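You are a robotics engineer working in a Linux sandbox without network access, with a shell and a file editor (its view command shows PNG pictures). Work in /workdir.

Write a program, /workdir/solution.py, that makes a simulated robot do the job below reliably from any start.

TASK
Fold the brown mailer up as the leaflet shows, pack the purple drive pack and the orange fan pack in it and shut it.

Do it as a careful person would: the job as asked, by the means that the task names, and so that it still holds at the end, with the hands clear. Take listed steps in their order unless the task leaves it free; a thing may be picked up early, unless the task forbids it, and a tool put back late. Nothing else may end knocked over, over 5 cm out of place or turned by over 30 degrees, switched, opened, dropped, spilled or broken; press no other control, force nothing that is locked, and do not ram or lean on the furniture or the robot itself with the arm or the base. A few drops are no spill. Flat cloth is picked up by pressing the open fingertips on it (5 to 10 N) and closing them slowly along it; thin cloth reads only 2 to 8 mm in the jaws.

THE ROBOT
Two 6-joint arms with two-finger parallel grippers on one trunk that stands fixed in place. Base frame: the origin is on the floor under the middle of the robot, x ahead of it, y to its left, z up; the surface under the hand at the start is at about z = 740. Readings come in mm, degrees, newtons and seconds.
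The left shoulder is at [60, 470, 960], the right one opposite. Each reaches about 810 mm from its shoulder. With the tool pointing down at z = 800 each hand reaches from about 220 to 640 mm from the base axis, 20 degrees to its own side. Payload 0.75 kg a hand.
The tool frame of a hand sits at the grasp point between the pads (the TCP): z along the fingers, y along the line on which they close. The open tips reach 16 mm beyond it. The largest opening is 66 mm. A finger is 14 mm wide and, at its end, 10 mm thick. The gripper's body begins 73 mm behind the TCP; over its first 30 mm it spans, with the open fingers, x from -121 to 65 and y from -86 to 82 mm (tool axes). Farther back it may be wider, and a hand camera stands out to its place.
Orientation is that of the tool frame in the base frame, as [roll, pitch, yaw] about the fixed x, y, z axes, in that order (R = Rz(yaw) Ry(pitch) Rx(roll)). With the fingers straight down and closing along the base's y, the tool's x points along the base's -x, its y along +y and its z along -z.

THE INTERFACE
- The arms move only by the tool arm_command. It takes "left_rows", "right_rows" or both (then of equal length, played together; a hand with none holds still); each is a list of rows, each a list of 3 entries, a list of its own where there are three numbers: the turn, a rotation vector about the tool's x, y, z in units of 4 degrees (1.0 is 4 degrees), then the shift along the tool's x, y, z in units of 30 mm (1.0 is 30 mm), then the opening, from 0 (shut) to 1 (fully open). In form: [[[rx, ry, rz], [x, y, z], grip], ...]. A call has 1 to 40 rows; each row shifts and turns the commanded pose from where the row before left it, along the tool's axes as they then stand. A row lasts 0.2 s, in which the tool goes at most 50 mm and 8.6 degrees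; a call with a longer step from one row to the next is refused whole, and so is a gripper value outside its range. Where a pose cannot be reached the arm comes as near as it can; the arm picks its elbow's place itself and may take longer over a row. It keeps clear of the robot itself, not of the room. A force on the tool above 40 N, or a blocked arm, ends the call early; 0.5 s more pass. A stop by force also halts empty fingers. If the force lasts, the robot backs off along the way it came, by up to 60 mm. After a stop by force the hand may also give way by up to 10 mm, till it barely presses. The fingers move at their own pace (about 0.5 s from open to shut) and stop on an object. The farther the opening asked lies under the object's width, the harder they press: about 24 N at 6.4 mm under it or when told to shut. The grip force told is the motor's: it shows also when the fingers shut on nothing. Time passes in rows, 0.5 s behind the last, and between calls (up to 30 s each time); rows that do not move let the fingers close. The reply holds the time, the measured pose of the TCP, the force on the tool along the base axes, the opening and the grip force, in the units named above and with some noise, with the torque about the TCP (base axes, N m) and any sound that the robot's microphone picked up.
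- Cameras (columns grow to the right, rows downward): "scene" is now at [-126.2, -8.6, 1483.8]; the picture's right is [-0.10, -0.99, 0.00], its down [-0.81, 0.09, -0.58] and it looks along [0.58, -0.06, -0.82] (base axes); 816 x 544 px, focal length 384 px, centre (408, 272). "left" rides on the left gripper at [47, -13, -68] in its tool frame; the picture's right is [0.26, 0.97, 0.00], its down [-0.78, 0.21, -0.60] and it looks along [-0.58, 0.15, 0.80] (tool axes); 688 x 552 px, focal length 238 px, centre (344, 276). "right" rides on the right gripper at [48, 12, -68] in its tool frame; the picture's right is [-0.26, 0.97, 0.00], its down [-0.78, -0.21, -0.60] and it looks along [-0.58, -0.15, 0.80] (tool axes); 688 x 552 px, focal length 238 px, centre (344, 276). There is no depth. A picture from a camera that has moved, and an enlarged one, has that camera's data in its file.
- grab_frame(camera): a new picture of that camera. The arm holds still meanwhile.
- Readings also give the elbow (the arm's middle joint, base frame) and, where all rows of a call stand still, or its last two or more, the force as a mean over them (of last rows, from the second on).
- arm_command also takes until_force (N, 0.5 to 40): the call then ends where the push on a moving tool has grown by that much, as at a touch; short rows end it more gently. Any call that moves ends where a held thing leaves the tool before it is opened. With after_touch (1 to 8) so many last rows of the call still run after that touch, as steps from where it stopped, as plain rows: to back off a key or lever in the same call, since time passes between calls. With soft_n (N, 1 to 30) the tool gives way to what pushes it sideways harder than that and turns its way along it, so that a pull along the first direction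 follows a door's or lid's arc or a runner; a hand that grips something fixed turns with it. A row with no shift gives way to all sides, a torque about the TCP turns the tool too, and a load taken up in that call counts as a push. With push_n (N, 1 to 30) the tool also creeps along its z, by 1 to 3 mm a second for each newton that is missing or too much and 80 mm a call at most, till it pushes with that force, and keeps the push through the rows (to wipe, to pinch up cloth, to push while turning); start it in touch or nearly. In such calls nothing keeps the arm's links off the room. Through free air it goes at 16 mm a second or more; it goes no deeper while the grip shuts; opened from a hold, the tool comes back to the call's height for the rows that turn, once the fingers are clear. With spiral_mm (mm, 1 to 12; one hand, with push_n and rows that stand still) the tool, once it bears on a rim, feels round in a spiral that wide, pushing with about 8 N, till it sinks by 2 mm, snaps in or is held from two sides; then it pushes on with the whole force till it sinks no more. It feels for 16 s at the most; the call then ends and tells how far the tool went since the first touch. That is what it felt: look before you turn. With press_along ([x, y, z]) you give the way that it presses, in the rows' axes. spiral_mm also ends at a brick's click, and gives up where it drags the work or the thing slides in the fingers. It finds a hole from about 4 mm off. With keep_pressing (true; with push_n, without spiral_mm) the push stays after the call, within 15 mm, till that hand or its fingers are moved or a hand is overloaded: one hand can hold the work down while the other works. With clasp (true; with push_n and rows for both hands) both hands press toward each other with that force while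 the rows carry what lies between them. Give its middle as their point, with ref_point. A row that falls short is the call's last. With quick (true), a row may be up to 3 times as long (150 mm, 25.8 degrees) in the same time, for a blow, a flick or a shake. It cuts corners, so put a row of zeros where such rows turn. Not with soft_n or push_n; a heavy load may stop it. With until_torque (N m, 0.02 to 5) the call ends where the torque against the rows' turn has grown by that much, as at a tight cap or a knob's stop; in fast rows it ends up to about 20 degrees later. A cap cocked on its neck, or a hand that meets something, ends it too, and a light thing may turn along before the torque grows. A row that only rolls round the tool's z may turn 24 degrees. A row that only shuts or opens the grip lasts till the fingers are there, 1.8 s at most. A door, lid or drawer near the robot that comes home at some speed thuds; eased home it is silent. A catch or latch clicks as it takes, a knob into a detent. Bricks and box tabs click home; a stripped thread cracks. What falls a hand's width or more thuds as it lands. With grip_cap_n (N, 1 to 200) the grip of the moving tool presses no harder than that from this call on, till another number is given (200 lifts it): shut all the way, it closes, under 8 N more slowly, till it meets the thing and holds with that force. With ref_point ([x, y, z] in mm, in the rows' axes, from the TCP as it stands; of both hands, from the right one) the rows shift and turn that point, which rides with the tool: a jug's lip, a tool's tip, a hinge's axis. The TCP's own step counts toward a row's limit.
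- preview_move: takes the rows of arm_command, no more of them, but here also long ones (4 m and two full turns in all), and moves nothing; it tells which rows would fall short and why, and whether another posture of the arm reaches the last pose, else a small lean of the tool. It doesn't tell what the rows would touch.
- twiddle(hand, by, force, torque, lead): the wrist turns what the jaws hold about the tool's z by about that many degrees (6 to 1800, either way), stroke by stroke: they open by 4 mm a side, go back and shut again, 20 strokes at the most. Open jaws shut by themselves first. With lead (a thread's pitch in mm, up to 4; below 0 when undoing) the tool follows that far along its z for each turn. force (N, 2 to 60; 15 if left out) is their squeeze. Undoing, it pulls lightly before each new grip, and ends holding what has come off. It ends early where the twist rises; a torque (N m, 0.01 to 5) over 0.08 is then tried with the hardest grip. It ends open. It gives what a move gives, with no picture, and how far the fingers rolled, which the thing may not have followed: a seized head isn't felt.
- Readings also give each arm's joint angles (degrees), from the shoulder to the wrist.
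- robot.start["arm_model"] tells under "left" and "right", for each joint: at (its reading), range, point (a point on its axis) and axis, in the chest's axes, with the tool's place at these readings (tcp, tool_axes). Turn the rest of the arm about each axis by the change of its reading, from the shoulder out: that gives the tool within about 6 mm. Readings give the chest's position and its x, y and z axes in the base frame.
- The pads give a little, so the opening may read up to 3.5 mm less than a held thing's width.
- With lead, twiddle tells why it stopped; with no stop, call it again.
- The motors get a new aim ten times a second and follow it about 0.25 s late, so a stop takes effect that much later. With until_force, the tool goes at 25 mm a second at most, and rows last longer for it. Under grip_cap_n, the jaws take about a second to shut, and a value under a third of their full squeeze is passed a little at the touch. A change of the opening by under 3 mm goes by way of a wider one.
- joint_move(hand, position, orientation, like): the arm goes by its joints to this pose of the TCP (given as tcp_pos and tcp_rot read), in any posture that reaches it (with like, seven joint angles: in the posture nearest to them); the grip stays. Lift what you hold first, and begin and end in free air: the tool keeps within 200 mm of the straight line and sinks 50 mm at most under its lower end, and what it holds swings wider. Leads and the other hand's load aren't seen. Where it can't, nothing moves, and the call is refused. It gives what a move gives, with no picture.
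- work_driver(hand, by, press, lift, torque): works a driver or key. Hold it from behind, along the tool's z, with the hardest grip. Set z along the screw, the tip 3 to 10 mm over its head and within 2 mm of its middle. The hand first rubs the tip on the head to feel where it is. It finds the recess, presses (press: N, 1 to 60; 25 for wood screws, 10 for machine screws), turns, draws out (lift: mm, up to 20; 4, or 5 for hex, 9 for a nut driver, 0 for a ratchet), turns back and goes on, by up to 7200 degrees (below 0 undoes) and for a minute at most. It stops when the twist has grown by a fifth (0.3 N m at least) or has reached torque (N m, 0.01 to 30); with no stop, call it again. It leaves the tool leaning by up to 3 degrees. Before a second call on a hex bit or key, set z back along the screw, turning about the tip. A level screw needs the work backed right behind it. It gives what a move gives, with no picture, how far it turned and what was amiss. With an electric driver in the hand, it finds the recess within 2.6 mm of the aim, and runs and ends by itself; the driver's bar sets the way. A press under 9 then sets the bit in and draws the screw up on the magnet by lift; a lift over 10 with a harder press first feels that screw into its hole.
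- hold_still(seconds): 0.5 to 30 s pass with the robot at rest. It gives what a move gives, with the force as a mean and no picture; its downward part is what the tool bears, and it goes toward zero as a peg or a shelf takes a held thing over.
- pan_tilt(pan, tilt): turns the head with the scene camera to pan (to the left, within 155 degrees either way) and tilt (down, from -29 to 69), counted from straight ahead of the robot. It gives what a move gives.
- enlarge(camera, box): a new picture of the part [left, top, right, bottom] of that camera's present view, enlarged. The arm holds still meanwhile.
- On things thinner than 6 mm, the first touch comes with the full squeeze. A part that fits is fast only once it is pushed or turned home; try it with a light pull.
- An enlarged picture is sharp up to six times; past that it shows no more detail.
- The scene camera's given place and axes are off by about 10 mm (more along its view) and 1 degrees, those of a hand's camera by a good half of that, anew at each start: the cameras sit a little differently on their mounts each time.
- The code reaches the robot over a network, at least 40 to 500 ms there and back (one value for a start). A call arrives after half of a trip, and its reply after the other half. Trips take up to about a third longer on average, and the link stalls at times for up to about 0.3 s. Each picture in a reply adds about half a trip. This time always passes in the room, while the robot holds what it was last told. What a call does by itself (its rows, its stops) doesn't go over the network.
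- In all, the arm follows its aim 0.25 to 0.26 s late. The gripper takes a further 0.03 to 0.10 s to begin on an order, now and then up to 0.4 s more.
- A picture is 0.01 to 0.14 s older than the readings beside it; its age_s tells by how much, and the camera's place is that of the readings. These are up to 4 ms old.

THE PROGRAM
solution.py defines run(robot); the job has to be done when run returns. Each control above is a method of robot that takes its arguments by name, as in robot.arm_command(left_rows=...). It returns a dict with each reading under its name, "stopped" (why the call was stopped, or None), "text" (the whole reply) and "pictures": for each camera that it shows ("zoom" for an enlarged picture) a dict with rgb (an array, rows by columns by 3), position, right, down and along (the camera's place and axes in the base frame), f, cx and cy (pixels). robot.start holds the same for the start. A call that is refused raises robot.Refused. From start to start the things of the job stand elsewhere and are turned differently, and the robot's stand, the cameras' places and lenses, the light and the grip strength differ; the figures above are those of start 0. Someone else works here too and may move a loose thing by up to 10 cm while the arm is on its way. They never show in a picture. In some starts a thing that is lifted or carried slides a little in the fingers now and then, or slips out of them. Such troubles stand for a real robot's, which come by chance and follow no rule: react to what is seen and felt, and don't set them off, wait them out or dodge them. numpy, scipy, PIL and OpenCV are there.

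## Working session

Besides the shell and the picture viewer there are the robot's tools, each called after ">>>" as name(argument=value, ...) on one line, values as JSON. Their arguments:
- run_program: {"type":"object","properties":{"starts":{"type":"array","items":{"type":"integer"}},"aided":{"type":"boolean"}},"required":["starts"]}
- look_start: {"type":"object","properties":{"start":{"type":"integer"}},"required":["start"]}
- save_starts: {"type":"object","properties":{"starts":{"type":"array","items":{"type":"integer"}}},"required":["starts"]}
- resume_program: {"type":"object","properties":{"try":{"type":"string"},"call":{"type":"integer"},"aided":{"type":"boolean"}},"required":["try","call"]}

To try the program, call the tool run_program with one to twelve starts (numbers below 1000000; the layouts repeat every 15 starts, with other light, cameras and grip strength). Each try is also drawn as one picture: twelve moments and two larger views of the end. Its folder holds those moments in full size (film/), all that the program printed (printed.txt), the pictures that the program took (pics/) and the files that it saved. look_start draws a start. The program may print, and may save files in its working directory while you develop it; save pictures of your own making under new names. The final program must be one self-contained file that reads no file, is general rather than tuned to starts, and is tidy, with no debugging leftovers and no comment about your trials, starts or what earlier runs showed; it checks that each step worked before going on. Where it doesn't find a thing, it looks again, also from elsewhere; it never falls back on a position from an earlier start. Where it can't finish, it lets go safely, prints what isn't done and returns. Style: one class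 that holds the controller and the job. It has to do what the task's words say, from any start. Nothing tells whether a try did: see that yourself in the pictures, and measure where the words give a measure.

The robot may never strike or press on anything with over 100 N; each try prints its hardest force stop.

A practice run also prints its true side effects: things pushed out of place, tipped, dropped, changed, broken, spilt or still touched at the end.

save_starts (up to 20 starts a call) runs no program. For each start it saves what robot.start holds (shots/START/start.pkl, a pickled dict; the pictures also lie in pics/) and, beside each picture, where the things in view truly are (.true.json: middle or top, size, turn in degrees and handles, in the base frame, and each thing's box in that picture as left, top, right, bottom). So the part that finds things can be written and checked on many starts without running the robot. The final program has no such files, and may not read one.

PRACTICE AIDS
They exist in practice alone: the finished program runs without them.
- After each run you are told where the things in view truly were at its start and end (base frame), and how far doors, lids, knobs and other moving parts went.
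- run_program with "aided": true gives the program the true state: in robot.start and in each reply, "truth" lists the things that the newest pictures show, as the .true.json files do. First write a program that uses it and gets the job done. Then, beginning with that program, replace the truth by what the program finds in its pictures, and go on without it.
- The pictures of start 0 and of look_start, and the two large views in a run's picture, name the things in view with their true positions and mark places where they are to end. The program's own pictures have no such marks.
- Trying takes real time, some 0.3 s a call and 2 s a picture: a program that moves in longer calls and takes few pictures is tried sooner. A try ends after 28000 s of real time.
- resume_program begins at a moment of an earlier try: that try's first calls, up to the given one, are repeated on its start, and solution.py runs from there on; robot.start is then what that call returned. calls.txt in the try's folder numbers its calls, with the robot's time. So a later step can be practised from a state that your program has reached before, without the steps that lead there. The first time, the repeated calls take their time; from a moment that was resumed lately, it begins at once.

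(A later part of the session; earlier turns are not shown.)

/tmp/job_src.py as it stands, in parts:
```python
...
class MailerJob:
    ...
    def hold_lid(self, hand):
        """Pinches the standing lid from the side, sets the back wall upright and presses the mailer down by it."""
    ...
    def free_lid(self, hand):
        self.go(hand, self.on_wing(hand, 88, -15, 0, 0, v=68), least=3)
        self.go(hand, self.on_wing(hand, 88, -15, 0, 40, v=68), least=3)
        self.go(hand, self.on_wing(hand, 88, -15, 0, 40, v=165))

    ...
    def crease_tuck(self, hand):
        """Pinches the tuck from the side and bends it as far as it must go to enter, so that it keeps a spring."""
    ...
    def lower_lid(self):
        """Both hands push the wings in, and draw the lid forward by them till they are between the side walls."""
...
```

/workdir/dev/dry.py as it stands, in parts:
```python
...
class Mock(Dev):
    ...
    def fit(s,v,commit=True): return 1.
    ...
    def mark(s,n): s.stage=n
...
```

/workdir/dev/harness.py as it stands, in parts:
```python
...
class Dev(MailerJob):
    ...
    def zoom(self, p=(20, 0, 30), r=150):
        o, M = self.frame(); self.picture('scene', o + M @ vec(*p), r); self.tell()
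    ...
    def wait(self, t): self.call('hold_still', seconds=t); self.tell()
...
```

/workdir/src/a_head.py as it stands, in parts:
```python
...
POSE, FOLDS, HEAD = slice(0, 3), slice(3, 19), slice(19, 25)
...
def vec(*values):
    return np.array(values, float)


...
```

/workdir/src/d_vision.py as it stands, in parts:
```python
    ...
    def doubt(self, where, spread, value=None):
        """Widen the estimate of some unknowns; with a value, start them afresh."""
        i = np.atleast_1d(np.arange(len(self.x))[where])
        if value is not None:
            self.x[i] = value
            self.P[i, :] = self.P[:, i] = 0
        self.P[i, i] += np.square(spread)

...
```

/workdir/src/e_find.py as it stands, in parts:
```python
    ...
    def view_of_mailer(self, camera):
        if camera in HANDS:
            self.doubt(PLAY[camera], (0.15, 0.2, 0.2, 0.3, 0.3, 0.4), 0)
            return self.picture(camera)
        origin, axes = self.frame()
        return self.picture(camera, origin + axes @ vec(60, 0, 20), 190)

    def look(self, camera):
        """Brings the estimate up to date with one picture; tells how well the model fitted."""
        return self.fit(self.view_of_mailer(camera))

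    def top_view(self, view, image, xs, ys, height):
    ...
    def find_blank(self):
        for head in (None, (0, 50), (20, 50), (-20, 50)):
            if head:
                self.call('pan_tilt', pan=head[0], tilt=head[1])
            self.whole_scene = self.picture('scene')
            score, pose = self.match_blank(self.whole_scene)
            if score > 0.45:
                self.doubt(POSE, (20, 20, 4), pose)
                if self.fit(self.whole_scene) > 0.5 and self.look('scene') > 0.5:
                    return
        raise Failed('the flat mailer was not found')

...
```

```bash
cd /workdir && cat src/f_move.py src/g_job.py
```

```text
    # ---------------------------------------------------------------- moving

    def call(self, name, **arguments):
        reply = getattr(self.robot, name)(**arguments)
        self.reading.update(reply)
        return reply

    def take_readings(self):
        """Both hands aim at where they stand, as they do after a stop."""
        for hand in HANDS:
            self.sent[hand], self.aim[hand], self.load[hand] = self.read_pose(hand), self.joints(hand), np.zeros(3)

    def led(self, hand, q, sliding, push):
        """Where the motors must aim to bring the soft joints to q against weight, friction and a push."""
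        p, R, points, axes = self.forward(hand, q)
        stretch = vec(1, np.linalg.norm((points[4] - points[0])[:2]) / 1000)
        torques = np.cross(axes, p + TIP * R[:, 2] - points) @ push / 1000
        return q + self.trim[hand] + stretch @ SAG + stretch @ FRICTION * sliding + GIVE * torques

    def settle(self, hand):
        """A move by the joints on the spot, in free air: after it the commanded pose is known exactly."""
        q = self.led(hand, self.aim[hand], 0, np.zeros(3))
        p, R = self.sent[hand] = self.forward(hand, q)[:2]
        self.call('joint_move', hand=hand, position=list(p), like=list(np.insert(q, 2, 0)),
                  orientation=list(Rotation.from_matrix(R).as_euler('xyz', degrees=True)))

    def frame(self):
        return vec(*self.x[:2], TABLE), turn(Z, self.x[2])

    def error(self, hand):
        return self.x[OFFSET[hand]] + self.x[PLAY[hand]]

    def pose_at(self, hand, q):
        """The fingertips' true place and axes at these joint readings."""
        origin, axes = self.frame()
        p, R = self.forward(hand, q + self.error(hand))[:2]
        return (p + TIP * R[:, 2] - origin) @ axes, axes.T @ R

    def tip(self, hand):
        return self.pose_at(hand, self.joints(hand))[0]

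    def aimed(self, hand):
        return self.pose_at(hand, self.aim[hand])

    def solve(self, hand, p, R):
        """The joint readings that put the fingertips there, or None."""
        origin, axes = self.frame()
        q = self.inverse(hand, origin + axes @ (p - TIP * R[:, 2]), axes @ R)
        if q is not None and (q - self.error(hand) > LOW).all() and (q - self.error(hand) < HIGH).all():
            return q - self.error(hand)
        return None

    @staticmethod
    def body(hand, grip):
        """The hand as boxes in its tool frame: lower and upper corners."""
        y, w = -13 * SIDE[hand], grip / 2
        boxes = [(-22, 27, -80, 80, -98, -73), (-42, 18, -23, 23, -135, -95), (-121, -70, -22, 22, -138, -95),
                 (-75, -40, -22, 22, -135, -112), (25, 64, y - 13, y + 13, -92, -68), (-30, 30, -30, 30, -230, -135)]
        for x, y, low, high in ((8, 11, -2, 16), (14, 16, -20, -2), (21, 22, -38, -20), (28, 27, -73, -38)):
            boxes += [(-x, x, w, w + y, low, high), (-x, x, -w - y, -w, low, high)]
        return vec(*boxes)[:, ::2], vec(*boxes)[:, 1::2]

    def body_points(self, hand, grip):
        low, high = self.body(hand, grip)
        grid = np.mgrid[0:1:3j, 0:1:7j, 0:1:3j].reshape(3, -1).T
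        return (low[:, None] + grid * (high - low)[:, None]).reshape(-1, 3)

    def clearance(self, joints, grips):
        """The gap between the two hands."""
        poses = {hand: self.forward(hand, joints[hand] + self.error(hand))[:2] for hand in HANDS}
        gap = np.inf
        if np.linalg.norm(poses['left'][0] - poses['right'][0]) < 400:
            for hand, other in OTHER.items():
                points = self.body_points(hand, grips[hand]) @ poses[hand][1].T + poses[hand][0]
                points = (points - poses[other][0]) @ poses[other][1]
                low, high = self.body(other, grips[other])
                outside = np.maximum(0, np.maximum(low[:, None] - points, points - high[:, None]))
                gap = min(gap, np.linalg.norm(outside, axis=2).min())
        return gap

    def move(self, paths, pace=20.0, least=1):
        """Takes each hand through its list of (place, axes, opening, push); what is None or left out stays."""
        axes = self.frame()[1]
        now = {hand: [*self.aimed(hand), self.grip[hand], self.load[hand] @ axes] for hand in paths}
        tracks = {hand: [] for hand in paths}
        for k in range(max(map(len, paths.values()))):
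            goals, count = {}, least
            for hand, path in paths.items():
                given = (*path[min(k, len(path) - 1)], None, None, None)
                goals[hand] = [old if new is None else np.array(new, float) for old, new in zip(now[hand], given)]
                count = max(count, np.linalg.norm(goals[hand][0] - now[hand][0]) / pace,
                            np.linalg.norm(rotvec(now[hand][1].T @ goals[hand][1])) / min(6.5, 2 + pace / 2))
            count = int(np.ceil(count))
            for hand, (p, R, grip, push) in goals.items():
                p0, R0, grip0, push0 = now[hand]
                for t in np.arange(1, count + 1) / count:
                    q = self.solve(hand, p0 + t * (p - p0), R0 @ turn(t * rotvec(R0.T @ R)))
                    if q is None:
                        raise Failed(f'the {hand} hand cannot reach {np.round(p)}')
                    tracks[hand].append((q, grip0 + t * (grip - grip0), axes @ (push0 + t * (push - push0))))
            now = goals
        self.play(tracks)

    def go(self, hand, *path, pace=20.0, least=1):
        self.move({hand: path}, pace, least)

    def play(self, tracks):
        """Sends tracks of (joints, opening, push)."""
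        steps = len(next(iter(tracks.values())))
        gap = self.clearance(self.aim, self.grip)
        for k in range(steps):
            joints = {**self.aim, **{hand: track[k][0] for hand, track in tracks.items()}}
            if self.clearance(joints, {**self.grip, **{hand: track[k][1] for hand, track in tracks.items()}}) < min(2, gap):
                raise Failed('the hands would meet')
        rows = {hand + '_rows': [] for hand in tracks}
        for hand, track in tracks.items():
            trailing = self.joints(hand)
            for k, (q, grip, push) in enumerate(track + 3 * track[-1:]):
                sliding = np.clip((q - trailing) / 0.02, -1, 1) * (k < steps + 2)
                trailing = trailing + 0.4 * (q - trailing)
                p, R = self.forward(hand, self.led(hand, q, sliding, push))[:2]
                p0, R0 = self.sent[hand]
                spin, shift = rotvec(R0.T @ R), (p - p0) @ R0
                spin *= 8.5 / max(np.linalg.norm(spin), 8.5)
                shift *= 49 / max(np.linalg.norm(shift), 49)
                rows[hand + '_rows'].append([list(spin / 4), list(shift / 30), float(np.clip(grip / JAWS, 0, 1))])
                self.sent[hand] = p0 + R0 @ shift, R0 @ turn(spin)
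            self.aim[hand], self.grip[hand], self.load[hand] = track[-1]
        for k in range(0, steps + 3, 40):
            stopped = self.call('arm_command', **{name: part[k:k + 40] for name, part in rows.items()})['stopped']
            if stopped:
                self.take_readings()
                if 'left the tool' in stopped:
                    return self.play({hand: track[-1:] * 2 for hand, track in tracks.items()})
                raise Failed(f'a hand was stopped ({stopped})')

    def squeeze(self, hand, opening, rows=2):
        """Moves the fingers alone, which no sudden giving of the card can stop."""
        self.grip[hand] = opening
        self.call('arm_command', **{hand + '_rows': rows * [[[0, 0, 0], [0, 0, 0], opening / JAWS]]})

    def let_up(self, hand):
        """Takes the push off before the fingertips move, so that they drag nothing along."""
        self.go(hand, (None, None, None, 2 * Z), (self.aimed(hand)[0] + 6 * Z, None, None, 0 * Z), least=3)
        self.doubt(POSE, (3, 3, 1))

    def room(self, hand, q, grip):
        """The gap between a hand, with what it holds, and the mailer."""
        Rs, ts = self.placed(self.x)
        p, R = self.forward(hand, q + self.error(hand))[:2]
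        points = (np.einsum('nij,nj->ni', Rs[self.skin[0]], self.skin[1]) + ts[self.skin[0]] - p) @ R
        low, high = self.body(hand, grip)
        if self.held[hand] is not None:
            low, high = np.vstack([low, TIP * Z - self.held[hand]]), np.vstack([high, TIP * Z + self.held[hand]])
        return np.linalg.norm(np.maximum(0, np.maximum(low[:, None] - points, points - high[:, None])), axis=2).min()

    def route(self, hand, places, first, last):
        """Joints along straight lines through places, as the wrist turns by its joints from first to last; or None."""
        lengths = np.cumsum(np.r_[0, np.linalg.norm(np.diff(places, axis=0), axis=1) + 1])
        count = int(max(np.abs(last - first).sum() / 9, np.abs(last - first).max() / 6, lengths[-1] / 30)) + 2
        route = []
        for t in np.arange(1, count + 1) / count:
            q = first + t * (last - first)
            place = vec(*[np.interp(t * lengths[-1], lengths, k) for k in np.transpose(places)])
            straight = self.solve(hand, place, self.pose_at(hand, q)[1])
            if straight is None and len(places) > 2:
                return None
            route.append(q if straight is None else straight)
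        return route

    def travel(self, hand, p, R, grip=None, over=120):
        """Up to a height, across by a way that is clear of the mailer, and down to a pose."""
        if self.load[hand].any():
            self.let_up(hand)
        p, (p0, R0) = vec(*p), self.aimed(hand)
        grip = self.grip[hand] if grip is None else grip
        first, last = (place + max(0, over - place[2]) * Z for place in (p0, p))
        ends = self.solve(hand, first, R0), self.solve(hand, last, R)
        if ends[0] is None or ends[1] is None:
            raise Failed(f'the {hand} hand cannot reach {np.round(p)}')
        wanted, best = min(20, *(self.room(hand, q, grip) - 2 for q in ends)), (-1, None)
        for detour in ((), [(-20, 230, 130)], [(-20, 150, 200)], [(-50, 100, 130), (0, 280, 130)], [(-20, 60, 240)], [(140, 260, 150)]):
            detour = sorted((vec(*place) * (1, SIDE[hand], 1) for place in detour), key=lambda place: np.linalg.norm(place - first))
            route = self.route(hand, [first, *detour, last], *ends)
            gap = min(self.room(hand, q, max(grip, self.grip[hand])) for q in route) if route else -1
            best = max(best, (gap, route), key=lambda option: option[0])
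            if gap >= wanted:
                break
        if best[0] < min(wanted, 4):
            raise Failed(f'the {hand} hand has no clear way to {np.round(p)}')
        if p0[2] < over:
            self.go(hand, (first,), pace=30)
        self.play({hand: [(q, grip, np.zeros(3)) for q in best[1]]})
        self.learn_trim(hand)
        if p[2] < over:
            self.go(hand, (p,), pace=25)
            self.learn_trim(hand)

    def learn_trim(self, hand):
        """In free air, what the joints fall short of their aim is led by from now on."""
        self.trim[hand] = np.clip(self.trim[hand] + 0.4 * np.clip(self.aim[hand] - self.joints(hand), -0.6, 0.6), -1.5, 1.5)

    def park(self, hand, over=120):
        """Out of the head camera's way, beside the work."""
        origin, axes = self.frame()
        self.travel(hand, (vec(330, 390 * SIDE[hand], 980) - origin) @ axes, axes.T @ down(0, 0), over=over)

    # ---------------------------------------------------------------- the job

    def survey(self):
        """Finds the blank, and learns each arm's and camera's errors by looking at it from several sides."""
        for hand in HANDS:
            self.park(hand)
            self.settle(hand)
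        self.find_blank()
        for hand, s in SIDE.items():
            origin, axes = self.frame()
            fixed, good = False, 0
            for place, azimuth, tilt, roll in (((10, 80, 110), -30, 10, 0), ((50, 80, 90), -90, 30, 0), ((20, 70, 90), -60, 20, 120),
                                               ((90, 80, 80), -20, 35, 0), ((0, 140, 70), -60, 0, 0)):
                place = (vec(*place) * (1, s, 1) + (0, origin[1] * -0.3, 0)) @ axes
                self.travel(hand, place, axes.T @ down(s * azimuth, tilt, s * roll), JAWS, over=70)
                view = self.view_of_mailer(hand)
                fixed = fixed or self.fit_fingertips(view)
                good += self.fit(view) > 0.6
            if not fixed or good < 3:
                raise Failed(f'the {hand} camera could not be matched to the mailer')
            self.park(hand)
        self.look('scene')
```

```bash
cd /workdir && cat src/h_fold.py src/h_pack.py src/i_shut.py
```

```text
    # ---------------------------------------------------------------- folding

    def set_down(self, hand, place, R, force, grip=0, surface=2, over=120):
        """Puts the fingertips on the card or the table and leaves them pressing there."""
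        p = vec(*place[:2], surface + 7 * abs(R[2, 0]) + (grip / 2 + 10) * abs(R[2, 1]))
        self.travel(hand, p + 25 * Z, R, grip, over)
        self.look(hand)
        self.go(hand, (p + 10 * Z, R), (p + 1.5 * Z,), pace=5)
        self.go(hand, (p, None, None, -force * Z), least=3)

    def pry(self, hand, hinge, out, radius, upright, start, tilt):
        """Raises a flat panel by pressing the back of a finger on its edge and following that edge up and inward.

        The hand leans outward by start at first and by tilt at the end. Returns a function that gives the pose
        with the finger's leading corner at an angle and a distance from the hinge.
        """
        def pose(angle, distance, lean=tilt, push=0.0, press=0.0):
            swing = turn(np.cross(Z, out), lean)
            corner = vec(*hinge, 0) + distance * (out * cos(angle) + Z * sin(angle))
            return corner + swing @ (10 * out + 7 * abs(upright[2, 0]) * Z), swing @ upright, None, -push * out - press * Z

        self.set_down(hand, *pose(0, radius + 6, start)[:2], 4, surface=0, over=90)
        self.go(hand, pose(0, radius, start, 6, 3), pace=1.5)
        self.go(hand, pose(4, radius, start, 6, -2), *[pose(a, radius, start, 6 * cos(a)) for a in (11, 18, 25)],
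                pose(35, radius, 0.6 * start, 4), pose(45, radius - 1, 0, 3), pose(56, radius - 5, tilt, 1.5), pace=4)
        return pose

    def raise_front(self, hand):
        s = SIDE[hand]
        self.set_down(OTHER[hand], (40, 0), down(90 * s, 42), 15)
        pose = self.pry(hand, (-48.5, 30 * s), -U, 55.8, down(-90 * s, 8), -20, 5)
        self.go(hand, pose(70, 45), pose(90, 42), pace=4)
        self.go(hand, *[pose(a, 42, 10) for a in (105, 120, 135, 148, 160)], pace=5)
        self.call('hold_still', seconds=20)
        self.go(hand, *[pose(a, 42, 5) for a in (145, 130, 110, 90, 70)], pace=8)
        self.expect({'front': 88})

    def on_wing(self, hand, back, lid, wing=0, grip=0, press=0, v=110):
        """The pose in which a hand pinches its wing, or the lid through it, from the side."""
        s = SIDE[hand]
        R, t = self.panel(hand + ' wing', {'back': back, 'lid': lid, hand + ' wing': wing})
        return R @ vec(158, v * s, 1) + t, R @ down(-90 * s, 90, -90 * s), grip, -press * Z

    def hold_lid(self, hand):
        """Pinches the standing lid from the side, sets the back wall upright and presses the mailer down by it."""
        back, lid = self.angle('back'), self.angle('lid')
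        self.travel(hand, *self.on_wing(hand, back, lid, v=165)[:2], 40, over=130)
        self.look(hand)
        back, lid = self.angle('back'), self.angle('lid')
        self.go(hand, self.on_wing(hand, back, lid, 0, 40, v=150), self.on_wing(hand, back, lid, 0, 30, v=68), pace=12)
        self.go(hand, self.on_wing(hand, back, lid, 0, 0, v=68), least=4)
        self.go(hand, self.on_wing(hand, back, lid, 0, 0, 4, v=68), self.on_wing(hand, 90, -22, 0, 0, 10, v=68), pace=4, least=2)
        self.expect({'back': 90, 'lid': -22}, 3)

    def free_lid(self, hand):
        self.go(hand, self.on_wing(hand, 88, -15, 0, 0, v=68), least=3)
        self.go(hand, self.on_wing(hand, 88, -15, 0, 40, v=68), least=3)
        self.go(hand, self.on_wing(hand, 88, -15, 0, 40, v=165))

    def fold_ear(self, hand, wall, reach=130, seconds=10):
        """Sweeps an ear round with a leaning finger, low down so that its wall is not bent."""
        s, out = SIDE[hand], (-1 if wall == 'front' else 1)

        def pose(angle, radius=33, height=13):
            p = vec(out * (48.5 - radius * sin(angle)), s * (93.5 + radius * cos(angle)), height)
            if wall == 'back':
                return p, down(s * np.interp(angle, (30, 120), (-90, -68)), 42), 0
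            opening = np.interp(angle, (15, 70, 100, 140), (0, 42, 42, 26))
            return p - U * (opening / 2 + min(opening, 5)), down(-90 * s, 42), opening

        p, R, _ = pose(-40, 42)
        self.travel(hand, p + vec(0, 35 * s, 45), R, 0, over=100)
        self.look(hand)
        self.go(hand, (p,), pace=10)
        self.go(hand, *[pose(a) for a in np.linspace(-20, reach, 11)], pace=5)
        self.call('hold_still', seconds=seconds)
        self.go(hand, *[pose(a) for a in np.linspace(reach, 50, 6)], pose(45, 45, 25), pose(30, 70, 60), pace=8)
        self.expect({f'{hand} {wall} ear': 85}, 10)

    def raise_back(self, hand):
        """Raises the back wall by the lid's wing, and over-bends it by pressing down on it."""
        s, other = SIDE[hand], OTHER[hand]
        self.set_down(other, (155, -10 * s), down(55 * s, 42), 15)
        pose = self.pry(hand, (155, 87.5 * s), s * V, 46.9, down(0, 20), -12, 10)
        self.go(hand, pose(45, 44, 10), (vec(158, 150 * s, 30),), pace=6)
        self.expect({hand + ' wing': 28})
        R = self.on_wing(hand, 0, 0, 45)[1]
        self.go(hand, (vec(158, 140 * s, 32), R, 36))
        self.go(hand, (vec(158, 114 * s, 21), R, 24), self.on_wing(hand, 0, 0, 45, 18), pace=5)
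        self.go(hand, self.on_wing(hand, 0, 0, 45), least=4)
        self.expect({hand + ' wing': 45})
        self.set_down(other, (-5, -30 * s), across(other, 20, 12), 15)
        self.go(hand, *[self.on_wing(hand, a, 0, 45 - a / 2) for a in range(10, 91, 10)], pace=8)
        self.go(hand, self.on_wing(hand, 90, 0, 0, 0, 5), least=2)
        self.park(other)
        self.go(hand, *[self.on_wing(hand, 90 + a, -0.8 * a, -0.38 * a, 0, 5 - a / 20) for a in range(10, 61, 10)], pace=5)
        self.call('hold_still', seconds=20)
        self.go(hand, *[self.on_wing(hand, *folds) for folds in ((135, -36, -14), (115, -28, -7), (100, -22), (88, -20))], pace=8)
        self.go(hand, self.on_wing(hand, 88, -20, 0, 40), least=4)
        self.go(hand, self.on_wing(hand, 88, -20, 0, 40, v=165))
        self.expect({'back': 86, 'lid': -20, hand + ' wing': 0})

    def astride(self, hand, v, z, lean, opening):
        """The pose over a side wall in which the inner fingertip's pad is at v and z."""
        s = SIDE[hand]
        return (vec(0, s * (v + opening / 2 * cos(lean)), z - opening / 2 * sin(lean)),
                turn(Z, 0.8 * s * max(lean - 8, 0)) @ across(hand, lean, 5), opening)

    def steps(self, hand, *steps, pace=5):
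        for step in steps:
            self.go(hand, self.astride(hand, *step), pace=pace)

    def raise_side(self, hand):
        """Raises a side wall, and presses its narrow top down flat so that the upper of its two creases folds first."""
        s = SIDE[hand]
        self.pry(hand, (0, 156.4 * s), s * V, 55.9, down(0, 8, 180), -15, 5)
        self.steps(hand, (170, 62, 10, 0), (145, 79, 15, 0), (115, 88, 20, 0), (100, 88, 20, 0))
        self.steps(hand, (140, 95, 20, 0), (210, 85, 20, 0), (210, 25, 20, 0), pace=12)
        self.steps(hand, (175, 28, 20, 0), (150, 38, 20, 0), (128, 45, 20, 0), (112, 48, 15, 0), (110, 60, 8, 0), (106, 71, 4, 0))
        self.steps(hand, (99, 71, 2, 0), (96, 66, 0, 0), (95, 62, 0, 0), pace=2)
        self.go(hand, self.astride(hand, 95, 61, 0, 0) + (-10 * Z - 2 * s * V,), pace=2, least=4)
        self.go(hand, self.astride(hand, 92, 58, 0, 0) + (-20 * Z - 7 * s * V,), pace=2, least=6)
        self.go(hand, self.astride(hand, 92, 58, -5, 0) + (-20 * Z - 2 * s * V,), pace=2, least=3)
        self.call('hold_still', seconds=10)
        self.go(hand, (None, None, None, 0 * Z), least=3)
        self.steps(hand, (105, 85, 10, 0), (140, 105, 20, 30), pace=8)

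    def roll_side(self, hand):
        """The inner finger rolls the side wall over the ears, while the outer finger backs it."""
        self.steps(hand, (115, 88, 20, 40), (92, 88, 20, 66), (76, 80, 20, 66), (66, 68, 20, 62),
                   (62, 57, 19, 46), (66, 42, 12, 33), (76, 31, 5, 22))
        self.steps(hand, (72, 22, 2, 28), (74, 18, 0, 26), (84, 18, 0, 20), pace=3)

    def seat_tab(self, hand):
        """Pinches the two walls together, and draws the inner one down with a light grip till its tab clicks home."""
        self.squeeze(hand, 0)
        self.squeeze(hand, 3.5)
        self.go(hand, (self.aimed(hand)[0] - 6 * Z, None, None, -15 * Z), pace=1.5)
        clicked = 'click' in self.reading['text']
        self.go(hand, (None, None, None, -3 * Z), least=2)
        self.squeeze(hand, 22)
        return clicked

    # ---------------------------------------------------------------- packing

    def pick(self, hand, centre, yaw, size):
        """Takes a pack across its width; returns its axes in the tool's frame."""
        origin, axes = self.frame()
        p = (vec(*centre[:2], TABLE + 6) - origin) @ axes
        options = []
        for quarter in range(0, 360, 90 if size[0] == size[1] else 180):
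            for pitch in range(-20, 21, 4):
                for roll in range(-6, 7, 2):
                    R = turn(Z, yaw + quarter - self.x[2]) @ turn(U, roll) @ down(0, pitch)
                    q = self.solve(hand, p, R)
                    if q is not None and min((q - LOW).min(), (HIGH - q).min()) > 3 and q[2] > 20:
                        options.append((abs(pitch) + 3 * abs(roll) + abs(q[5]) / 100, R))
        if not options:
            raise Failed('a pack is out of reach')
        R = min(options, key=lambda option: option[0])[1]
        p[2] = 3 + 7 * abs(R[2, 0]) + (size[1] / 2 + 10) * abs(R[2, 1])
        self.travel(hand, p + 50 * Z, R, JAWS, over=110)
        self.go(hand, (p + 4 * Z,), (p, None, size[1] + 12), pace=10)
        self.squeeze(hand, 0, 4)
        self.held[hand] = vec(size[0] / 2, size[1] / 2, size[2])
        self.go(hand, (p + 30 * Z,), pace=8)
        return -np.degrees(np.arcsin(R[2, 0]))

    def put(self, hand, v, size, pitch):
        """Sets the held pack down on the floor, with the hand tilted away from the lid."""
        s = SIDE[hand]
        options = [turn(V, -8) @ turn(Z, azimuth) @ down(0, pitch) for azimuth in (90, -90)]
        p = vec(7, v, 5 + size[1] / 2 * sin(8))
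        R = min(options, key=lambda R: abs(self.solve(hand, p, R)[5]))
        self.travel(hand, p + vec(-15, 0, 100), R, over=110)
        self.go(hand, (p + vec(-7, 0, 50),), (p + vec(-1, 0, 8),), pace=10)
        self.go(hand, (p, None, None, -2 * Z), pace=3)
        self.squeeze(hand, size[1] + 7)
        self.held[hand] = None
        self.go(hand, (p + vec(-7, 0, 50), None, None, 0 * Z), (p + vec(-15, 0, 100),), pace=10)

    # ---------------------------------------------------------------- shutting

    def crease_tuck(self, hand):
        """Pinches the tuck from the side and bends it as far as it must go to enter, so that it keeps a spring."""
        s = SIDE[hand]

        def pose(tuck, grip=0, v=63):
            R, t = self.panel('tuck', {'tuck': tuck})
            return R @ vec(238, v * s, 1) + t, R @ down(-90 * s, 90, 90 * s), grip

        self.travel(hand, *pose(0, v=150)[:2], 36, over=150)
        self.look(hand)
        self.go(hand, pose(0, 36, 110), pose(0, 30), pace=12)
        self.squeeze(hand, 0)
        self.go(hand, *[pose(a) for a in np.linspace(12, 108, 9)], pace=6)
        self.call('hold_still', seconds=10)
        self.go(hand, *[pose(a) for a in np.linspace(100, 60, 4)], pace=6)
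        self.squeeze(hand, 30)
        self.go(hand, pose(60, 30, 150))
        self.expect({'tuck': 60})

    def lower_lid(self):
        """Both hands push the wings in, and draw the lid forward by them till they are between the side walls."""
        def pose(hand, back, lid, wing, off=0):
            s = SIDE[hand]
            R, t = self.panel(hand + ' wing', {'back': back, 'lid': lid, hand + ' wing': wing})
            tool = down(-100 * s, 70)
            outward = -R[:, 2]
            corner = np.tanh(4 * outward @ tool[:, 0]) * 7 * tool[:, 0] + np.tanh(4 * outward @ tool[:, 1]) * 10 * tool[:, 1]
            return R @ vec(160, 122 * s, -off) + t + corner, tool, 0

        back, lid = self.angle('back'), self.angle('lid')
        for hand, s in SIDE.items():
            p, R, _ = pose(hand, back, lid, 0, 15)
            self.travel(hand, p + 45 * s * V, R, 0, over=130)
            self.look(hand)
        self.move({hand: [pose(hand, back, lid, 0, 15)] for hand in HANDS}, pace=8)
        steps = [(back, lid, 0), (back, lid + 6, 10), (88, lid + 9, 25), (90, lid + 9, 45), (90, lid + 9, 65), (90, lid + 12, 85),
                 (90, 0, 100), (90, 15, 102), (90, 30, 100), (90, 45, 95)]
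        for step in steps:
            self.move({hand: [pose(hand, *step)] for hand in HANDS}, pace=3)
        self.move({hand: [pose(hand, 90, 45, 90, 8), pose(hand, 90, 40, 90, 50)] for hand in HANDS}, pace=8)
        self.expect({'back': 88, 'lid': 40, 'left wing': 86, 'right wing': 86})

    def on_flap(self, name, u, v, folds, tool, off=0):
        """The pose in which the leading corner of the shut fingertips touches a panel's outer face."""
        R, t = self.panel(name, folds)
        outward = -R[:, 2] @ tool
        return R @ vec(u, v, -off) + t + tool @ (np.tanh(4 * outward) * (7, 10, 0)), tool, 0
```

```bash
cd /workdir && cat dev/harness.py dev/mk2.sh dev/dry.py dev/last.sh dev/refit.py
```

```text
# ======================================================================== dev harness
import pickle, copy, base64, traceback, time
np.set_printoptions(precision=1, suppress=True, linewidth=160)
LOG = open('log.txt', 'w')
def log(*a): print(*a, file=LOG, flush=True)
SHORT = {'front wall': 'front', 'back wall': 'back', 'lid': 'lid', 'tuck flap': 'tuck'}
for sn in HANDS:
    for n, k in (('front ear', 'front ear'), ('back ear', 'back ear'), ('outer wall', 'outer'), ('wall top', 'top'), ('inner wall', 'inner'), ('lid wing', 'wing')): SHORT[sn + ' ' + n] = sn + ' ' + k
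def abbr(n): return {'front': 'F', 'back': 'B'}.get(n, n if ' ' not in n else n[0].upper() + ''.join(w[0] for w in n.split()[1:]))
class Dev(MailerJob):
    shown = {}; n = 0; CK = {}; verbose = True; T = {}; last = None; nv = 0; VIEWS = []
    def call(self, name, **a):
        Dev.n += 1; r = super().call(name, **a)
        for l in r['text'].split('\n'):
            if any(w in l for w in ('sound', 'heard', 'short', 'click', 'thud')): log('   !!', Dev.n, l[:150])
        if r['stopped']: log('   !! stop', Dev.n, r['stopped'][:150])
        if name in ('grab_frame', 'enlarge'):
            for t in r.get('truth', []): Dev.T[t['name']] = t
        return r
    def truth(self):
        o = []; A = {}
        for t in self.reading.get('truth', []):
            if t['name'] == 'brown mailer':
                o.append(f"base{np.round((vec(*t['centre']) - self.frame()[0]) @ self.frame()[1]).astype(int)} {(t['yaw'] + 90 - self.x[2] + 180) % 360 - 180:.0f}" + (f" tilt{t['tilt']}" if t['tilt'] else ''))
            elif 'now' in t and t['name'][13:] in SHORT: A[SHORT[t['name'][13:]]] = t['now']
        self.A = {**getattr(self, 'A', {}), **A}
        return ' '.join(o + [f'{abbr(n)}={A[n]:.0f}' for n in self.names if n in A and abs(A[n] - Dev.shown.get(n, 0)) > 1.9 and not Dev.shown.update({n: A[n]})])
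    def tell(self, hs=()):
        o = f'#{Dev.n}'
        for h in hs:
            p = self.aimed(h)[0]
            o += f" {h[0]}{np.round(p).astype(int)} e{self.tip(h) - p} F{np.round(vec(*self.reading[h + '_contact_force']) @ self.frame()[1]).astype(int)} w{self.reading[h + '_gripper_width']:.1f}"
        t = self.truth()
        if hs or t != Dev.last: log(o, '|', t if t != Dev.last else '')
        Dev.last = t
    def play(self, tracks):
        try: super().play(tracks)
        finally:
            if self.verbose and not getattr(self, 'quiet', 0): self.tell(tracks)
    def squeeze(self, h, *a, **k):
        super().squeeze(h, *a, **k)
        if self.verbose: self.tell([h])
    def travel(self, *a, **k):
        self.quiet = getattr(self, 'quiet', 0) + 1
        try: super().travel(*a, **k)
        finally: self.quiet -= 1
    def clearance(self, *a):
        c = super().clearance(*a)
        if c < 8 and c < getattr(self, 'minc', 99) - 1: self.minc = c; log('   clearance', round(c, 1), 'at', Dev.n)
        return c
    def fit(self, view, commit=True):
        x0, P0 = self.x.copy(), self.P.copy(); s = super().fit(view, commit)
        if commit:
            t = self.truth(); Dev.last = t
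            est = ' '.join(f'{abbr(n)}={self.angle(n):.0f}' for n in self.names[1:] if abs(self.angle(n)) > 2 and abs(self.angle(n) - self.A.get(n, 0)) > 3)
            log(f"#{Dev.n} v{Dev.nv} {view['camera']} {s:.2f} pose{self.x[:3]} d{self.x[:3] - x0[:3]} | {t}", '| EST ' + est if est else '')
            cv2.imwrite(f'v{Dev.nv:03d}.jpg', view['rgb'][:, :, ::-1], [1, 97])
            Dev.VIEWS.append(dict({k: v for k, v in view.items() if k not in ('rgb', 'layers', 'hues')}, white=dict(self.white), i=Dev.nv, x0=x0, P0=P0, x=self.x.copy(), A=dict(self.A), mounts=self.mounts, aim=dict(self.aim), grip=dict(self.grip)))
            pickle.dump(Dev.VIEWS, open('views.pkl', 'wb')); Dev.nv += 1
        return s
    def zoom(self, p=(20, 0, 30), r=150):
        o, M = self.frame(); self.picture('scene', o + M @ vec(*p), r); self.tell()
    def see(self, h): self.picture(h); self.tell()
    def wait(self, t): self.call('hold_still', seconds=t); self.tell()
    def cheat(self):
        self.truth()
        for n, a in self.A.items(): self.doubt(self.index(n), 1, a)
    def mark(self, name):
        d = {k: v for k, v in self.__dict__.items() if k in ('x', 'P', 'sent', 'aim', 'load', 'grip', 'white', 'trim', 'held', 'mounts', 'A', 'packs', 'others', 'done', 'whole_scene', 'edge')}
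        if 'whole_scene' in d: d['whole_scene'] = {k: (v if k != 'rgb' else v.shape) for k, v in d['whole_scene'].items() if k not in ('layers', 'hues')}
        d['reading'] = {k: v for k, v in self.reading.items() if k not in ('pictures', 'arm_model', 'truth', 'text')}
        Dev.CK[name] = (Dev.n, copy.deepcopy(d)); pickle.dump(Dev.CK, open('ck.pkl', 'wb')); log(f'== {name} call {Dev.n} t={self.reading["time"]:.0f}')
def run(robot):
    if 'RESUME' in globals():
        j = Dev.__new__(Dev); j.robot = robot; j.random = np.random.default_rng(0); j.white = {}; j.held = dict.fromkeys(HANDS); j.trim = dict.fromkeys(HANDS, 0.); j.build_model()
        sig = lambda r: np.r_[r['left_tcp_pos'], r['right_tcp_pos'], r['time']]
        Dev.n, d = min(pickle.loads(base64.b64decode(RESUME)), key=lambda c: 0)
        j.__dict__.update(d); j.reading.update(robot.start)
        j.whole_scene['rgb'] = np.zeros(j.whole_scene['rgb'], 'u1')
    else: j = Dev(robot)
    try: job(j)
    except Failed as e: log('FAILED', e); print('FAILED', e); j.zoom()
    except Exception: log(traceback.format_exc()); print('CRASH')
# mk2.sh [RUNDIR MARK] < job   -> dev solution.py
cd /workdir; cat src/[a-y]*.py dev/harness.py > solution.py; cat >> solution.py
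if [ -n "$1" ]; then python3 -c "
import pickle,base64,sys,glob
d=sorted(glob.glob('runs/$1*'))[-1]; c=pickle.load(open(d+'/ck.pkl','rb'))['$2']; print('resume',d,'call',c[0],file=sys.stderr)
print('RESUME=',repr(base64.b64encode(pickle.dumps([c])).decode()))" >> solution.py; fi
python3 -c "import ast;ast.parse(open('solution.py').read())"
"""dry.py [x,y,yaw ...]: run solution.py's job on a kinematic mock."""
import sys,os,pickle,io
os.makedirs('/tmp/dry',exist_ok=True); os.chdir('/tmp/dry')
src=open('/workdir/solution.py').read(); exec(compile(src,'solution.py','exec'))
S=pickle.load(open('/workdir/shots/8/start.pkl','rb'))
DRY=True
class Mock(Dev):
    def call(s,name,**a):
        s.reading['text']='click'; Dev.n+=1; s.rows+=len(a.get('left_rows') or a.get('right_rows') or []); return {'stopped':None,'text':''}
    def joints(s,h): return s.aim[h] if h in s.aim else MailerJob.joints(s,h)
    def look(s,c,*a,**k): return 1.
    def view_of_mailer(s,c): return None
    def fit(s,v,commit=True): return 1.
    def fit_fingertips(s,v): return True
    def find_blank(s): pass
    def picture(s,*a): pass
    def tell(s,hs=()): pass
    def cheat(s): pass
    def measure(s,*a,**k): return True
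    def mark(s,n): s.stage=n
    def solve(s,h,p,R):
        q=MailerJob.solve(s,h,p,R)
        if q is None:
            o,M=s.frame(); r=s.inverse(h,o+M@(p-TIP*R[:,2]),M@R); s.why=None if r is None else (r-s.error(h)).round()
        return q
    def note(s,k,v,w):
        k=(s.stage,k)
        if v<s.worst.get(k,(1e9,))[0]: s.worst[k]=(v,w)
    def clearance(s,j,g):
        c=MailerJob.clearance(s,j,g); s.note('hands',c-10,s.line()); return 99
    def line(s):
        f=sys._getframe(); L=[]
        while f:
            if f.f_code.co_filename=='solution.py' and f.f_code.co_name not in('play','move','go','travel'): L.append(f.f_lineno)
            f=f.f_back
        return L[:2]
    def play(s,tracks):
        Rs,ts=s.placed(s.x)
        for h,t in tracks.items():
            for q,g,F in t:
                p,R=s.forward(h,q)[:2]; X=s.body_points(h,g)@R.T+p; B=X[:6*63]
                s.note(h[0]+' platform',np.maximum(X[:,0]-184,X[:,2]-846).min(),s.line()); s.note(h[0]+' table',B[:,2].min()-TABLE-20,s.line())
                s.note(h[0]+' elbow',q[2]-18,s.line()); s.note(h[0]+' wrist',q[4]-12,s.line()); s.note(h[0]+' limit',min((q-LOW)[[0,1,3,5]].min(),(HIGH-q).min())-5,s.line()+[int(np.argmin(np.minimum(q-LOW,HIGH-q)))])
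                for k,(n,l) in enumerate(s.hulls):
                    Y=(B-ts[k])@Rs[k]; d=np.maximum((Y[:,:2]@n.T-l).max(1),np.abs(Y[:,2]-1)-1); i=d.argmin(); s.note(h[0]+' '+['rail','motor','D405','arm','cube','wrist'][i//63]+'/'+abbr(s.names[k]),d[i]-6,s.line())
        MailerJob.play(s,tracks)
for P in ([tuple(map(float,a.split(','))) for a in sys.argv[1:]] or [(345,-30,0),(385,-20,0),(345,20,0),(385,90,0)]):
    j=Mock(type("R",(),dict(start=S,preview_move=lambda **k:dict(text="")))); j.worst={}; j.stage=''; j.rows=0; j.x[:3]=P; j.A={}
    if 'RESUME' in globals() and len(sys.argv)==1:
        d=pickle.loads(base64.b64decode(RESUME))[0][1]; j.__dict__.update(d); P=j.x[:3].round()
    else:
        for h in HANDS: j.aim[h]=j.inverse(h,vec(330,390*SIDE[h],996),down(0,0))
    try: job(j); e=''
    except Failed as x: e=f'FAILED {x} q={getattr(j,"why","")} {[f.lineno for f in traceback.extract_tb(x.__traceback__) if f.filename=="solution.py" and f.name not in("play","move","go","travel")]}'
    print(P,f'{j.rows/5:.0f}s',e,'; '.join(f'{k[1]} {v:.0f} {w}' for k,(v,w) in j.worst.items() if v<0))
    if 'RESUME' in globals() and len(sys.argv)==1: break
# last.sh START [cols scale firstPic]   (T=lines, W=width)
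R=$(ls -d /workdir/runs/*_start$1 | tail -1); basename $R; cat $R/log.txt | cut -c1-${W:-220} | tail -${T:-200}; python3 2>/dev/null /workdir/dev/mont.py ${2:-3} ${3:-.6} $(ls $R/pics/*.png | tail -n ${4:-6})
exec(open('/workdir/dev/off.py').read())
S=pickle.load(open('/workdir/shots/8/start.pkl','rb'))
def load(run,i):
    d=sorted(glob.glob(f'/workdir/runs/{run}*'))[-1]; v=pickle.load(open(d+'/views.pkl','rb'))[i]
    j=new(S); j.mounts=v['mounts']; j.x,j.P=v['x0'].copy(),v['P0'].copy()
    w=j.prepare(dict(v,rgb=cv2.imread(d+f'/v{i:03d}.jpg')[:,:,::-1]),v['camera']); w['joints']=v['joints']
    return j,w
```

```bash
cd /workdir && ls runs | tail -5; ls runs/043_start10 runs/043_start10/pics; tail -30 runs/043_start10/log.txt | cut -c1-170; cat dev/off.py dev/geo.py
```

```text
039_start10
040_start10
041_start10
042_start10
043_start10
runs/043_start10:
calls.txt
ck.pkl
film
film.png
log.txt
pics
printed.txt
solution.py
v000.jpg
v001.jpg
v002.jpg
v003.jpg
views.pkl

runs/043_start10/pics:
236_zoom.json
236_zoom.png
239_right.json
239_right.png
295_zoom.json
295_zoom.png
301_right.json
301_right.png
312_zoom.json
312_zoom.png
318_left.json
318_left.png
329_zoom.json
329_zoom.png
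330_zoom.json
330_zoom.png
#227 r[  0 -94  18] e[-2.3  5.7  0.8] F[ 0  3 -1] w20.1 | base[ 0 -1  1] -0 Rt=97 Ri=68
#228 r[  0 -94  18] e[-1.3  2.5  0.9] F[0 2 0] w5.7 | base[ 1 -1  1] -0 Rt=72 Ri=108
#229 r[  0 -94  18] e[-1.5  2.4  1. ] F[-2  0  0] w6.2 | base[ 1 -1  1] -0
   !! 230 heard: click
#230 r[  0 -94  12] e[-1.2  1.9 -0.9] F[ 2  6 13] w6.3 | base[ 1 -1  1] -0 Rt=93 Ri=87
#231 r[  0 -94  12] e[-1.3  1.6 -0.8] F[2 4 2] w6.3 | base[ 1 -1  1] -0
#232 r[  0 -94  12] e[-2.3  0.3 -0.7] F[-1 -2  0] w22.2 | 
click True
#233 r[  0 -93  90] e[ 0.5  2.  -1.3] F[2 3 0] w22.2 | base[ 1 -1  1] 1
#242 v1 scene 0.89 pose[397.9   5.4  -5. ] d[-0.7 -2.2  0.9] | base[ 2 -1  1] -0 | EST lid=-16 Lfe=84 Lbe=83 Ri=90
== box call 242 t=721
#245 r[  35 -390    3] e[-1.9  0.5  0.8] F[-6 -1  7] w61.6 | 
#246 r[  35 -390    3] e[-0.3  0.4  0.7] F[1 1 0] w48.9 | 
#247 r[  35 -390   33] e[1.2 0.6 0.2] F[ 1  1 -1] w48.9 | 
pitch 7.016709298534876e-15
#252 r[  6 -55  16] e[ 1.2 -0.5 -0.9] F[-1 -1  0] w48.9 | base[ 2 -1  2] -0 tilt1 lid=-19
#253 r[  7 -55   8] e[ 0.2 -0.7  1.7] F[0 0 1] w48.9 | base[ 2 -1  1] -0 lid=-24
#254 r[  7 -55   8] e[ 0.7 -0.4  2. ] F[1 2 2] w57.4 | base[ 4 -1  1] -0 F=82 B=82 Rt=89 Ri=91
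#255 r[ -8 -55 108] e[ 1.3 -0.2 -2.5] F[2 3 1] w57.4 | base[ 2 -1  1] -1
#258 v2 scene 0.71 pose[408.1   3.8  -5.7] d[10.3 -1.6 -0.8] | base[-8 -1  1] -0 | EST F=89 B=87 Lfe=84 Lbe=83
#261 l[183 294   3] e[-0.6 -0.5 -1.9] F[ 3 -1  0] w50.0 | 
#262 l[183 294   3] e[-0.1 -0.2 -0.9] F[-5  1  0] w36.3 | 
#263 l[183 294  33] e[-0.5 -0.5 -3.3] F[-3  1 -2] w36.3 | 
pitch 7.016709298534876e-15
#268 l[ 6 28 16] e[ 0.3  0.7 -1.9] F[ 2 -2  0] w36.3 | 
#269 l[ 7 28  8] e[ 0.1 -0.4 -0.8] F[ 2 -3  2] w36.3 | base[-6 -2  1] -0
#270 l[ 7 28  8] e[-0.9 -0.1  0.2] F[-1  1  0] w45.3 | base[-2 -3  1] 1
#271 l[ -8  28 108] e[-1.   0.5 -1.5] F[-3  2 -1] w45.3 | base[-3 -2  1] 1
#274 v3 scene 0.74 pose[413.1   1.4  -5.1] d[ 4.9 -2.4  0.6] | base[-8  0  1] 0 | EST F=89 B=87 Lfe=84 Lbe=83
== packed call 275 t=804
import sys,glob,pickle,time,numpy as np,cv2
np.set_printoptions(precision=1,suppress=True,linewidth=200)
src=''.join(open(f).read() for f in sorted(glob.glob('/workdir/src/*.py')))
open('/tmp/job_src.py','w').write(src); exec(compile(src,'/tmp/job_src.py','exec'))
def new(start):
    return MailerJob(type('R',(),dict(start=start)))
def draw(j,view,x=None,x0=None,txt=''):
    im=np.ascontiguousarray(view['rgb']).copy(); im[view['layers'][...,2]<.5,2]=90
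    if x0 is not None:
        for p in j.edges(view,x0)['pixels']: cv2.circle(im,tuple(np.rint(p).astype(int)),1,(0,0,255),-1)
    e=j.edges(view,j.x if x is None else x)
    if len(e['pixels'])>1:
        s,f=j.strengths(view,e,8)
        for p,o,k,w in zip(e['pixels'],e['outline'],s[:,6:11].max(1),e['weight']):
            if w>0: cv2.circle(im,tuple(np.rint(p).astype(int)),2 if k>.5 else 1,((0,200,0) if o else (0,220,255)) if k>.5 else (255,0,0),-1)
    cv2.putText(im,txt,(5,im.shape[0]-10),0,.8,(255,255,0),2); return im
def sheet(ims,cols=3,sc=.6,f='/tmp/m.png'):
    w=int(816*sc); h=int(552*sc); W=np.zeros((h*((len(ims)+cols-1)//cols),w*cols,3),'u1')
    for i,im in enumerate(ims):
        im=cv2.resize(im,None,fx=sc,fy=sc,interpolation=cv2.INTER_AREA)[:h,:w]; W[i//cols*h:i//cols*h+im.shape[0],i%cols*w:i%cols*w+im.shape[1]]=im
    cv2.imwrite(f,W[:,:,::-1])
"""offline geometry helpers: from geo import *"""
import glob,pickle
exec(''.join(open(f).read() for f in sorted(glob.glob('/workdir/src/[a-y]*.py'))))
np.set_printoptions(precision=0,suppress=True,linewidth=170)
S=pickle.load(open('/workdir/shots/8/start.pkl','rb'))
j=MailerJob(type('R',(),dict(start=S))); j.x[:3]=365,0,0
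CAN=[(345,-30,0),(385,-20,0),(345,20,0),(385,90,0),(345,90,0)]
def q(h,p,R,P=None):
    if P is not None: j.x[:3]=P
    o,M=j.frame(); return j.inverse(h,o+M@(p-TIP*R[:,2]),M@R)
def margin(h,p,R,grip=0,can=CAN):
    """worst joint margin (deg) and platform margin (mm) over the canonical poses"""
    m,pl=99,99
    for P in can:
        a=q(h,p,R,P)
        if a is None: return -99,pl
        m=min(m,(a-LOW).min(),(HIGH-a).min(),a[4]-8,a[2]-15)
        o,M=j.frame(); X=(j.body_points(h,grip)@R.T+p-TIP*R[:,2])@M.T+o
        pl=min(pl,np.maximum(X[:,0]-184,X[:,2]-846).min())
    return m,pl
PTS={}
for k,n in enumerate(j.names):
    o=np.float32(j.panels[n][2]); g=np.mgrid[o[:,0].min():o[:,0].max():4,o[:,1].min():o[:,1].max():4].reshape(2,-1).T
    g=g[(g@j.hulls[k][0].T<=j.hulls[k][1]+.01).all(1)]
    PTS[n]=np.r_[np.c_[g,np.ones(len(g))],j.flat[j.owner==k]]
PART=['rail','motor','D405','arm','cube','wrist']+[f'f{i//2}' for i in range(8)]
def gaps(h,p,R,grip,folds,skip=(),lim=12):
    """{part/panel: gap} below lim; skip = panels the fingers may touch"""
    x=j.x.copy(); x[:19]=0
    for n,a in folds.items(): x[j.index(n)]=a
    Rs,ts=j.placed(x); lo,hi=j.body(h,grip); out={}; c=p-TIP*R[:,2]
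    for k,n in enumerate(j.names):
        X=(PTS[n]@Rs[k].T+ts[k]-TABLE*Z-c)@R
        d=np.linalg.norm(np.maximum(0,np.maximum(lo[:,None]-X,X-hi[:,None])),axis=2).min(1)-1
        if n in skip: d[6:]=99
        if d.min()<lim: out[PART[d.argmin()]+'/'+n]=round(d.min())
    z=(j.body_points(h,grip)@R.T+c)[:6*63,2]
    if z.min()<lim+3: out[PART[z.argmin()//63]+'/table']=round(z.min()-3)
    return out
def on(name,u,v,folds):
    R,t=j.panel(name,folds); return R@vec(u,v,1)+t,R
```

View /workdir/runs/043_start10/pics/330_zoom.png

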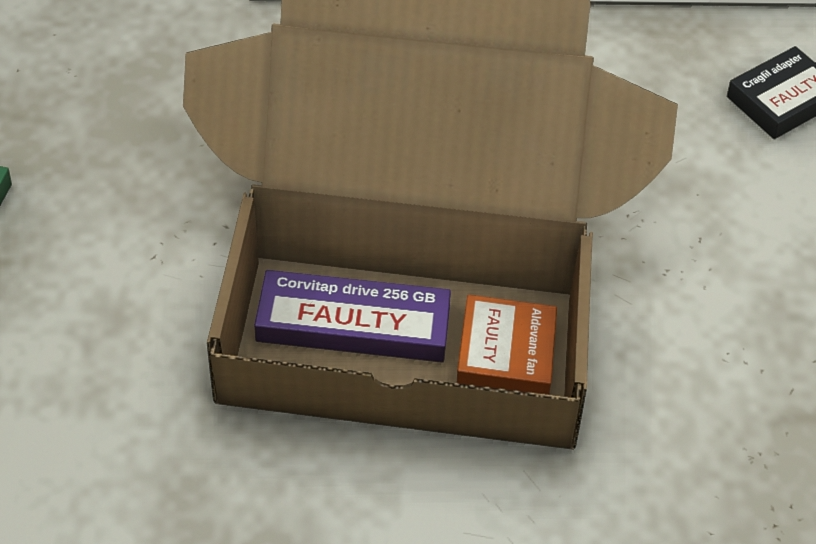

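View /workdir/start0/pics/000_scene.png

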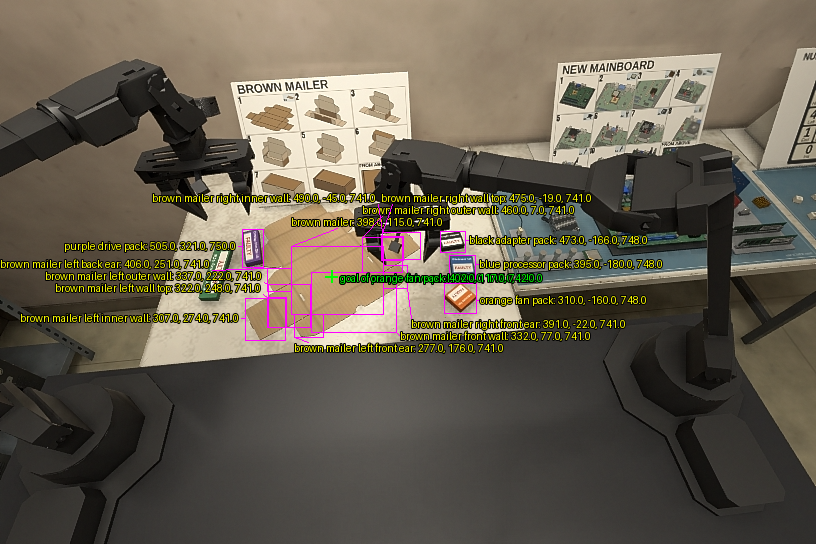

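```bash
cd /workdir && python3 - <<'E'
import re
p='src/e_find.py'; s=open(p).read()
s=s.replace('''    def look(self, camera):
        """Brings the estimate up to date with one picture; tells how well the model fitted."""
        return self.fit(self.view_of_mailer(camera))
''','''    def look(self, camera, moved=1.0):
        """Brings the estimate up to date with one picture; tells how well the model fitted."""
        self.doubt(POSE, moved * vec(4, 4, 2))
        self.doubt(FOLDS, moved * np.where(np.abs(self.x[FOLDS]) > 5, 3, 0.3))
        return self.fit(self.view_of_mailer(camera))
''')
s=s.replace("self.look('scene') > 0.5","self.look('scene', 0) > 0.5")
open(p,'w').write(s)
p='src/g_job.py'; s=open(p).read()
s=s.replace("self.look('scene')","self.look('scene', 0)")
open(p,'w').write(s)
E
bash dev/mk2.sh 043 packed <<'E'
def job(j):
    j.look('scene',2); j.look('scene')
    j.hold_lid('right'); j.mark('held')
    j.crease_tuck('left'); j.zoom((40,0,90),170)
    j.free_lid('right'); j.look('scene'); j.mark('creased')
    j.lower_lid(); j.zoom((20,0,60),170); j.wait(3); j.look('scene'); j.mark('lowered')
E
python3 dev/dry.py
```

```text
[413.   1.  -5.] 69s  resume runs/043_start10 call 275
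```

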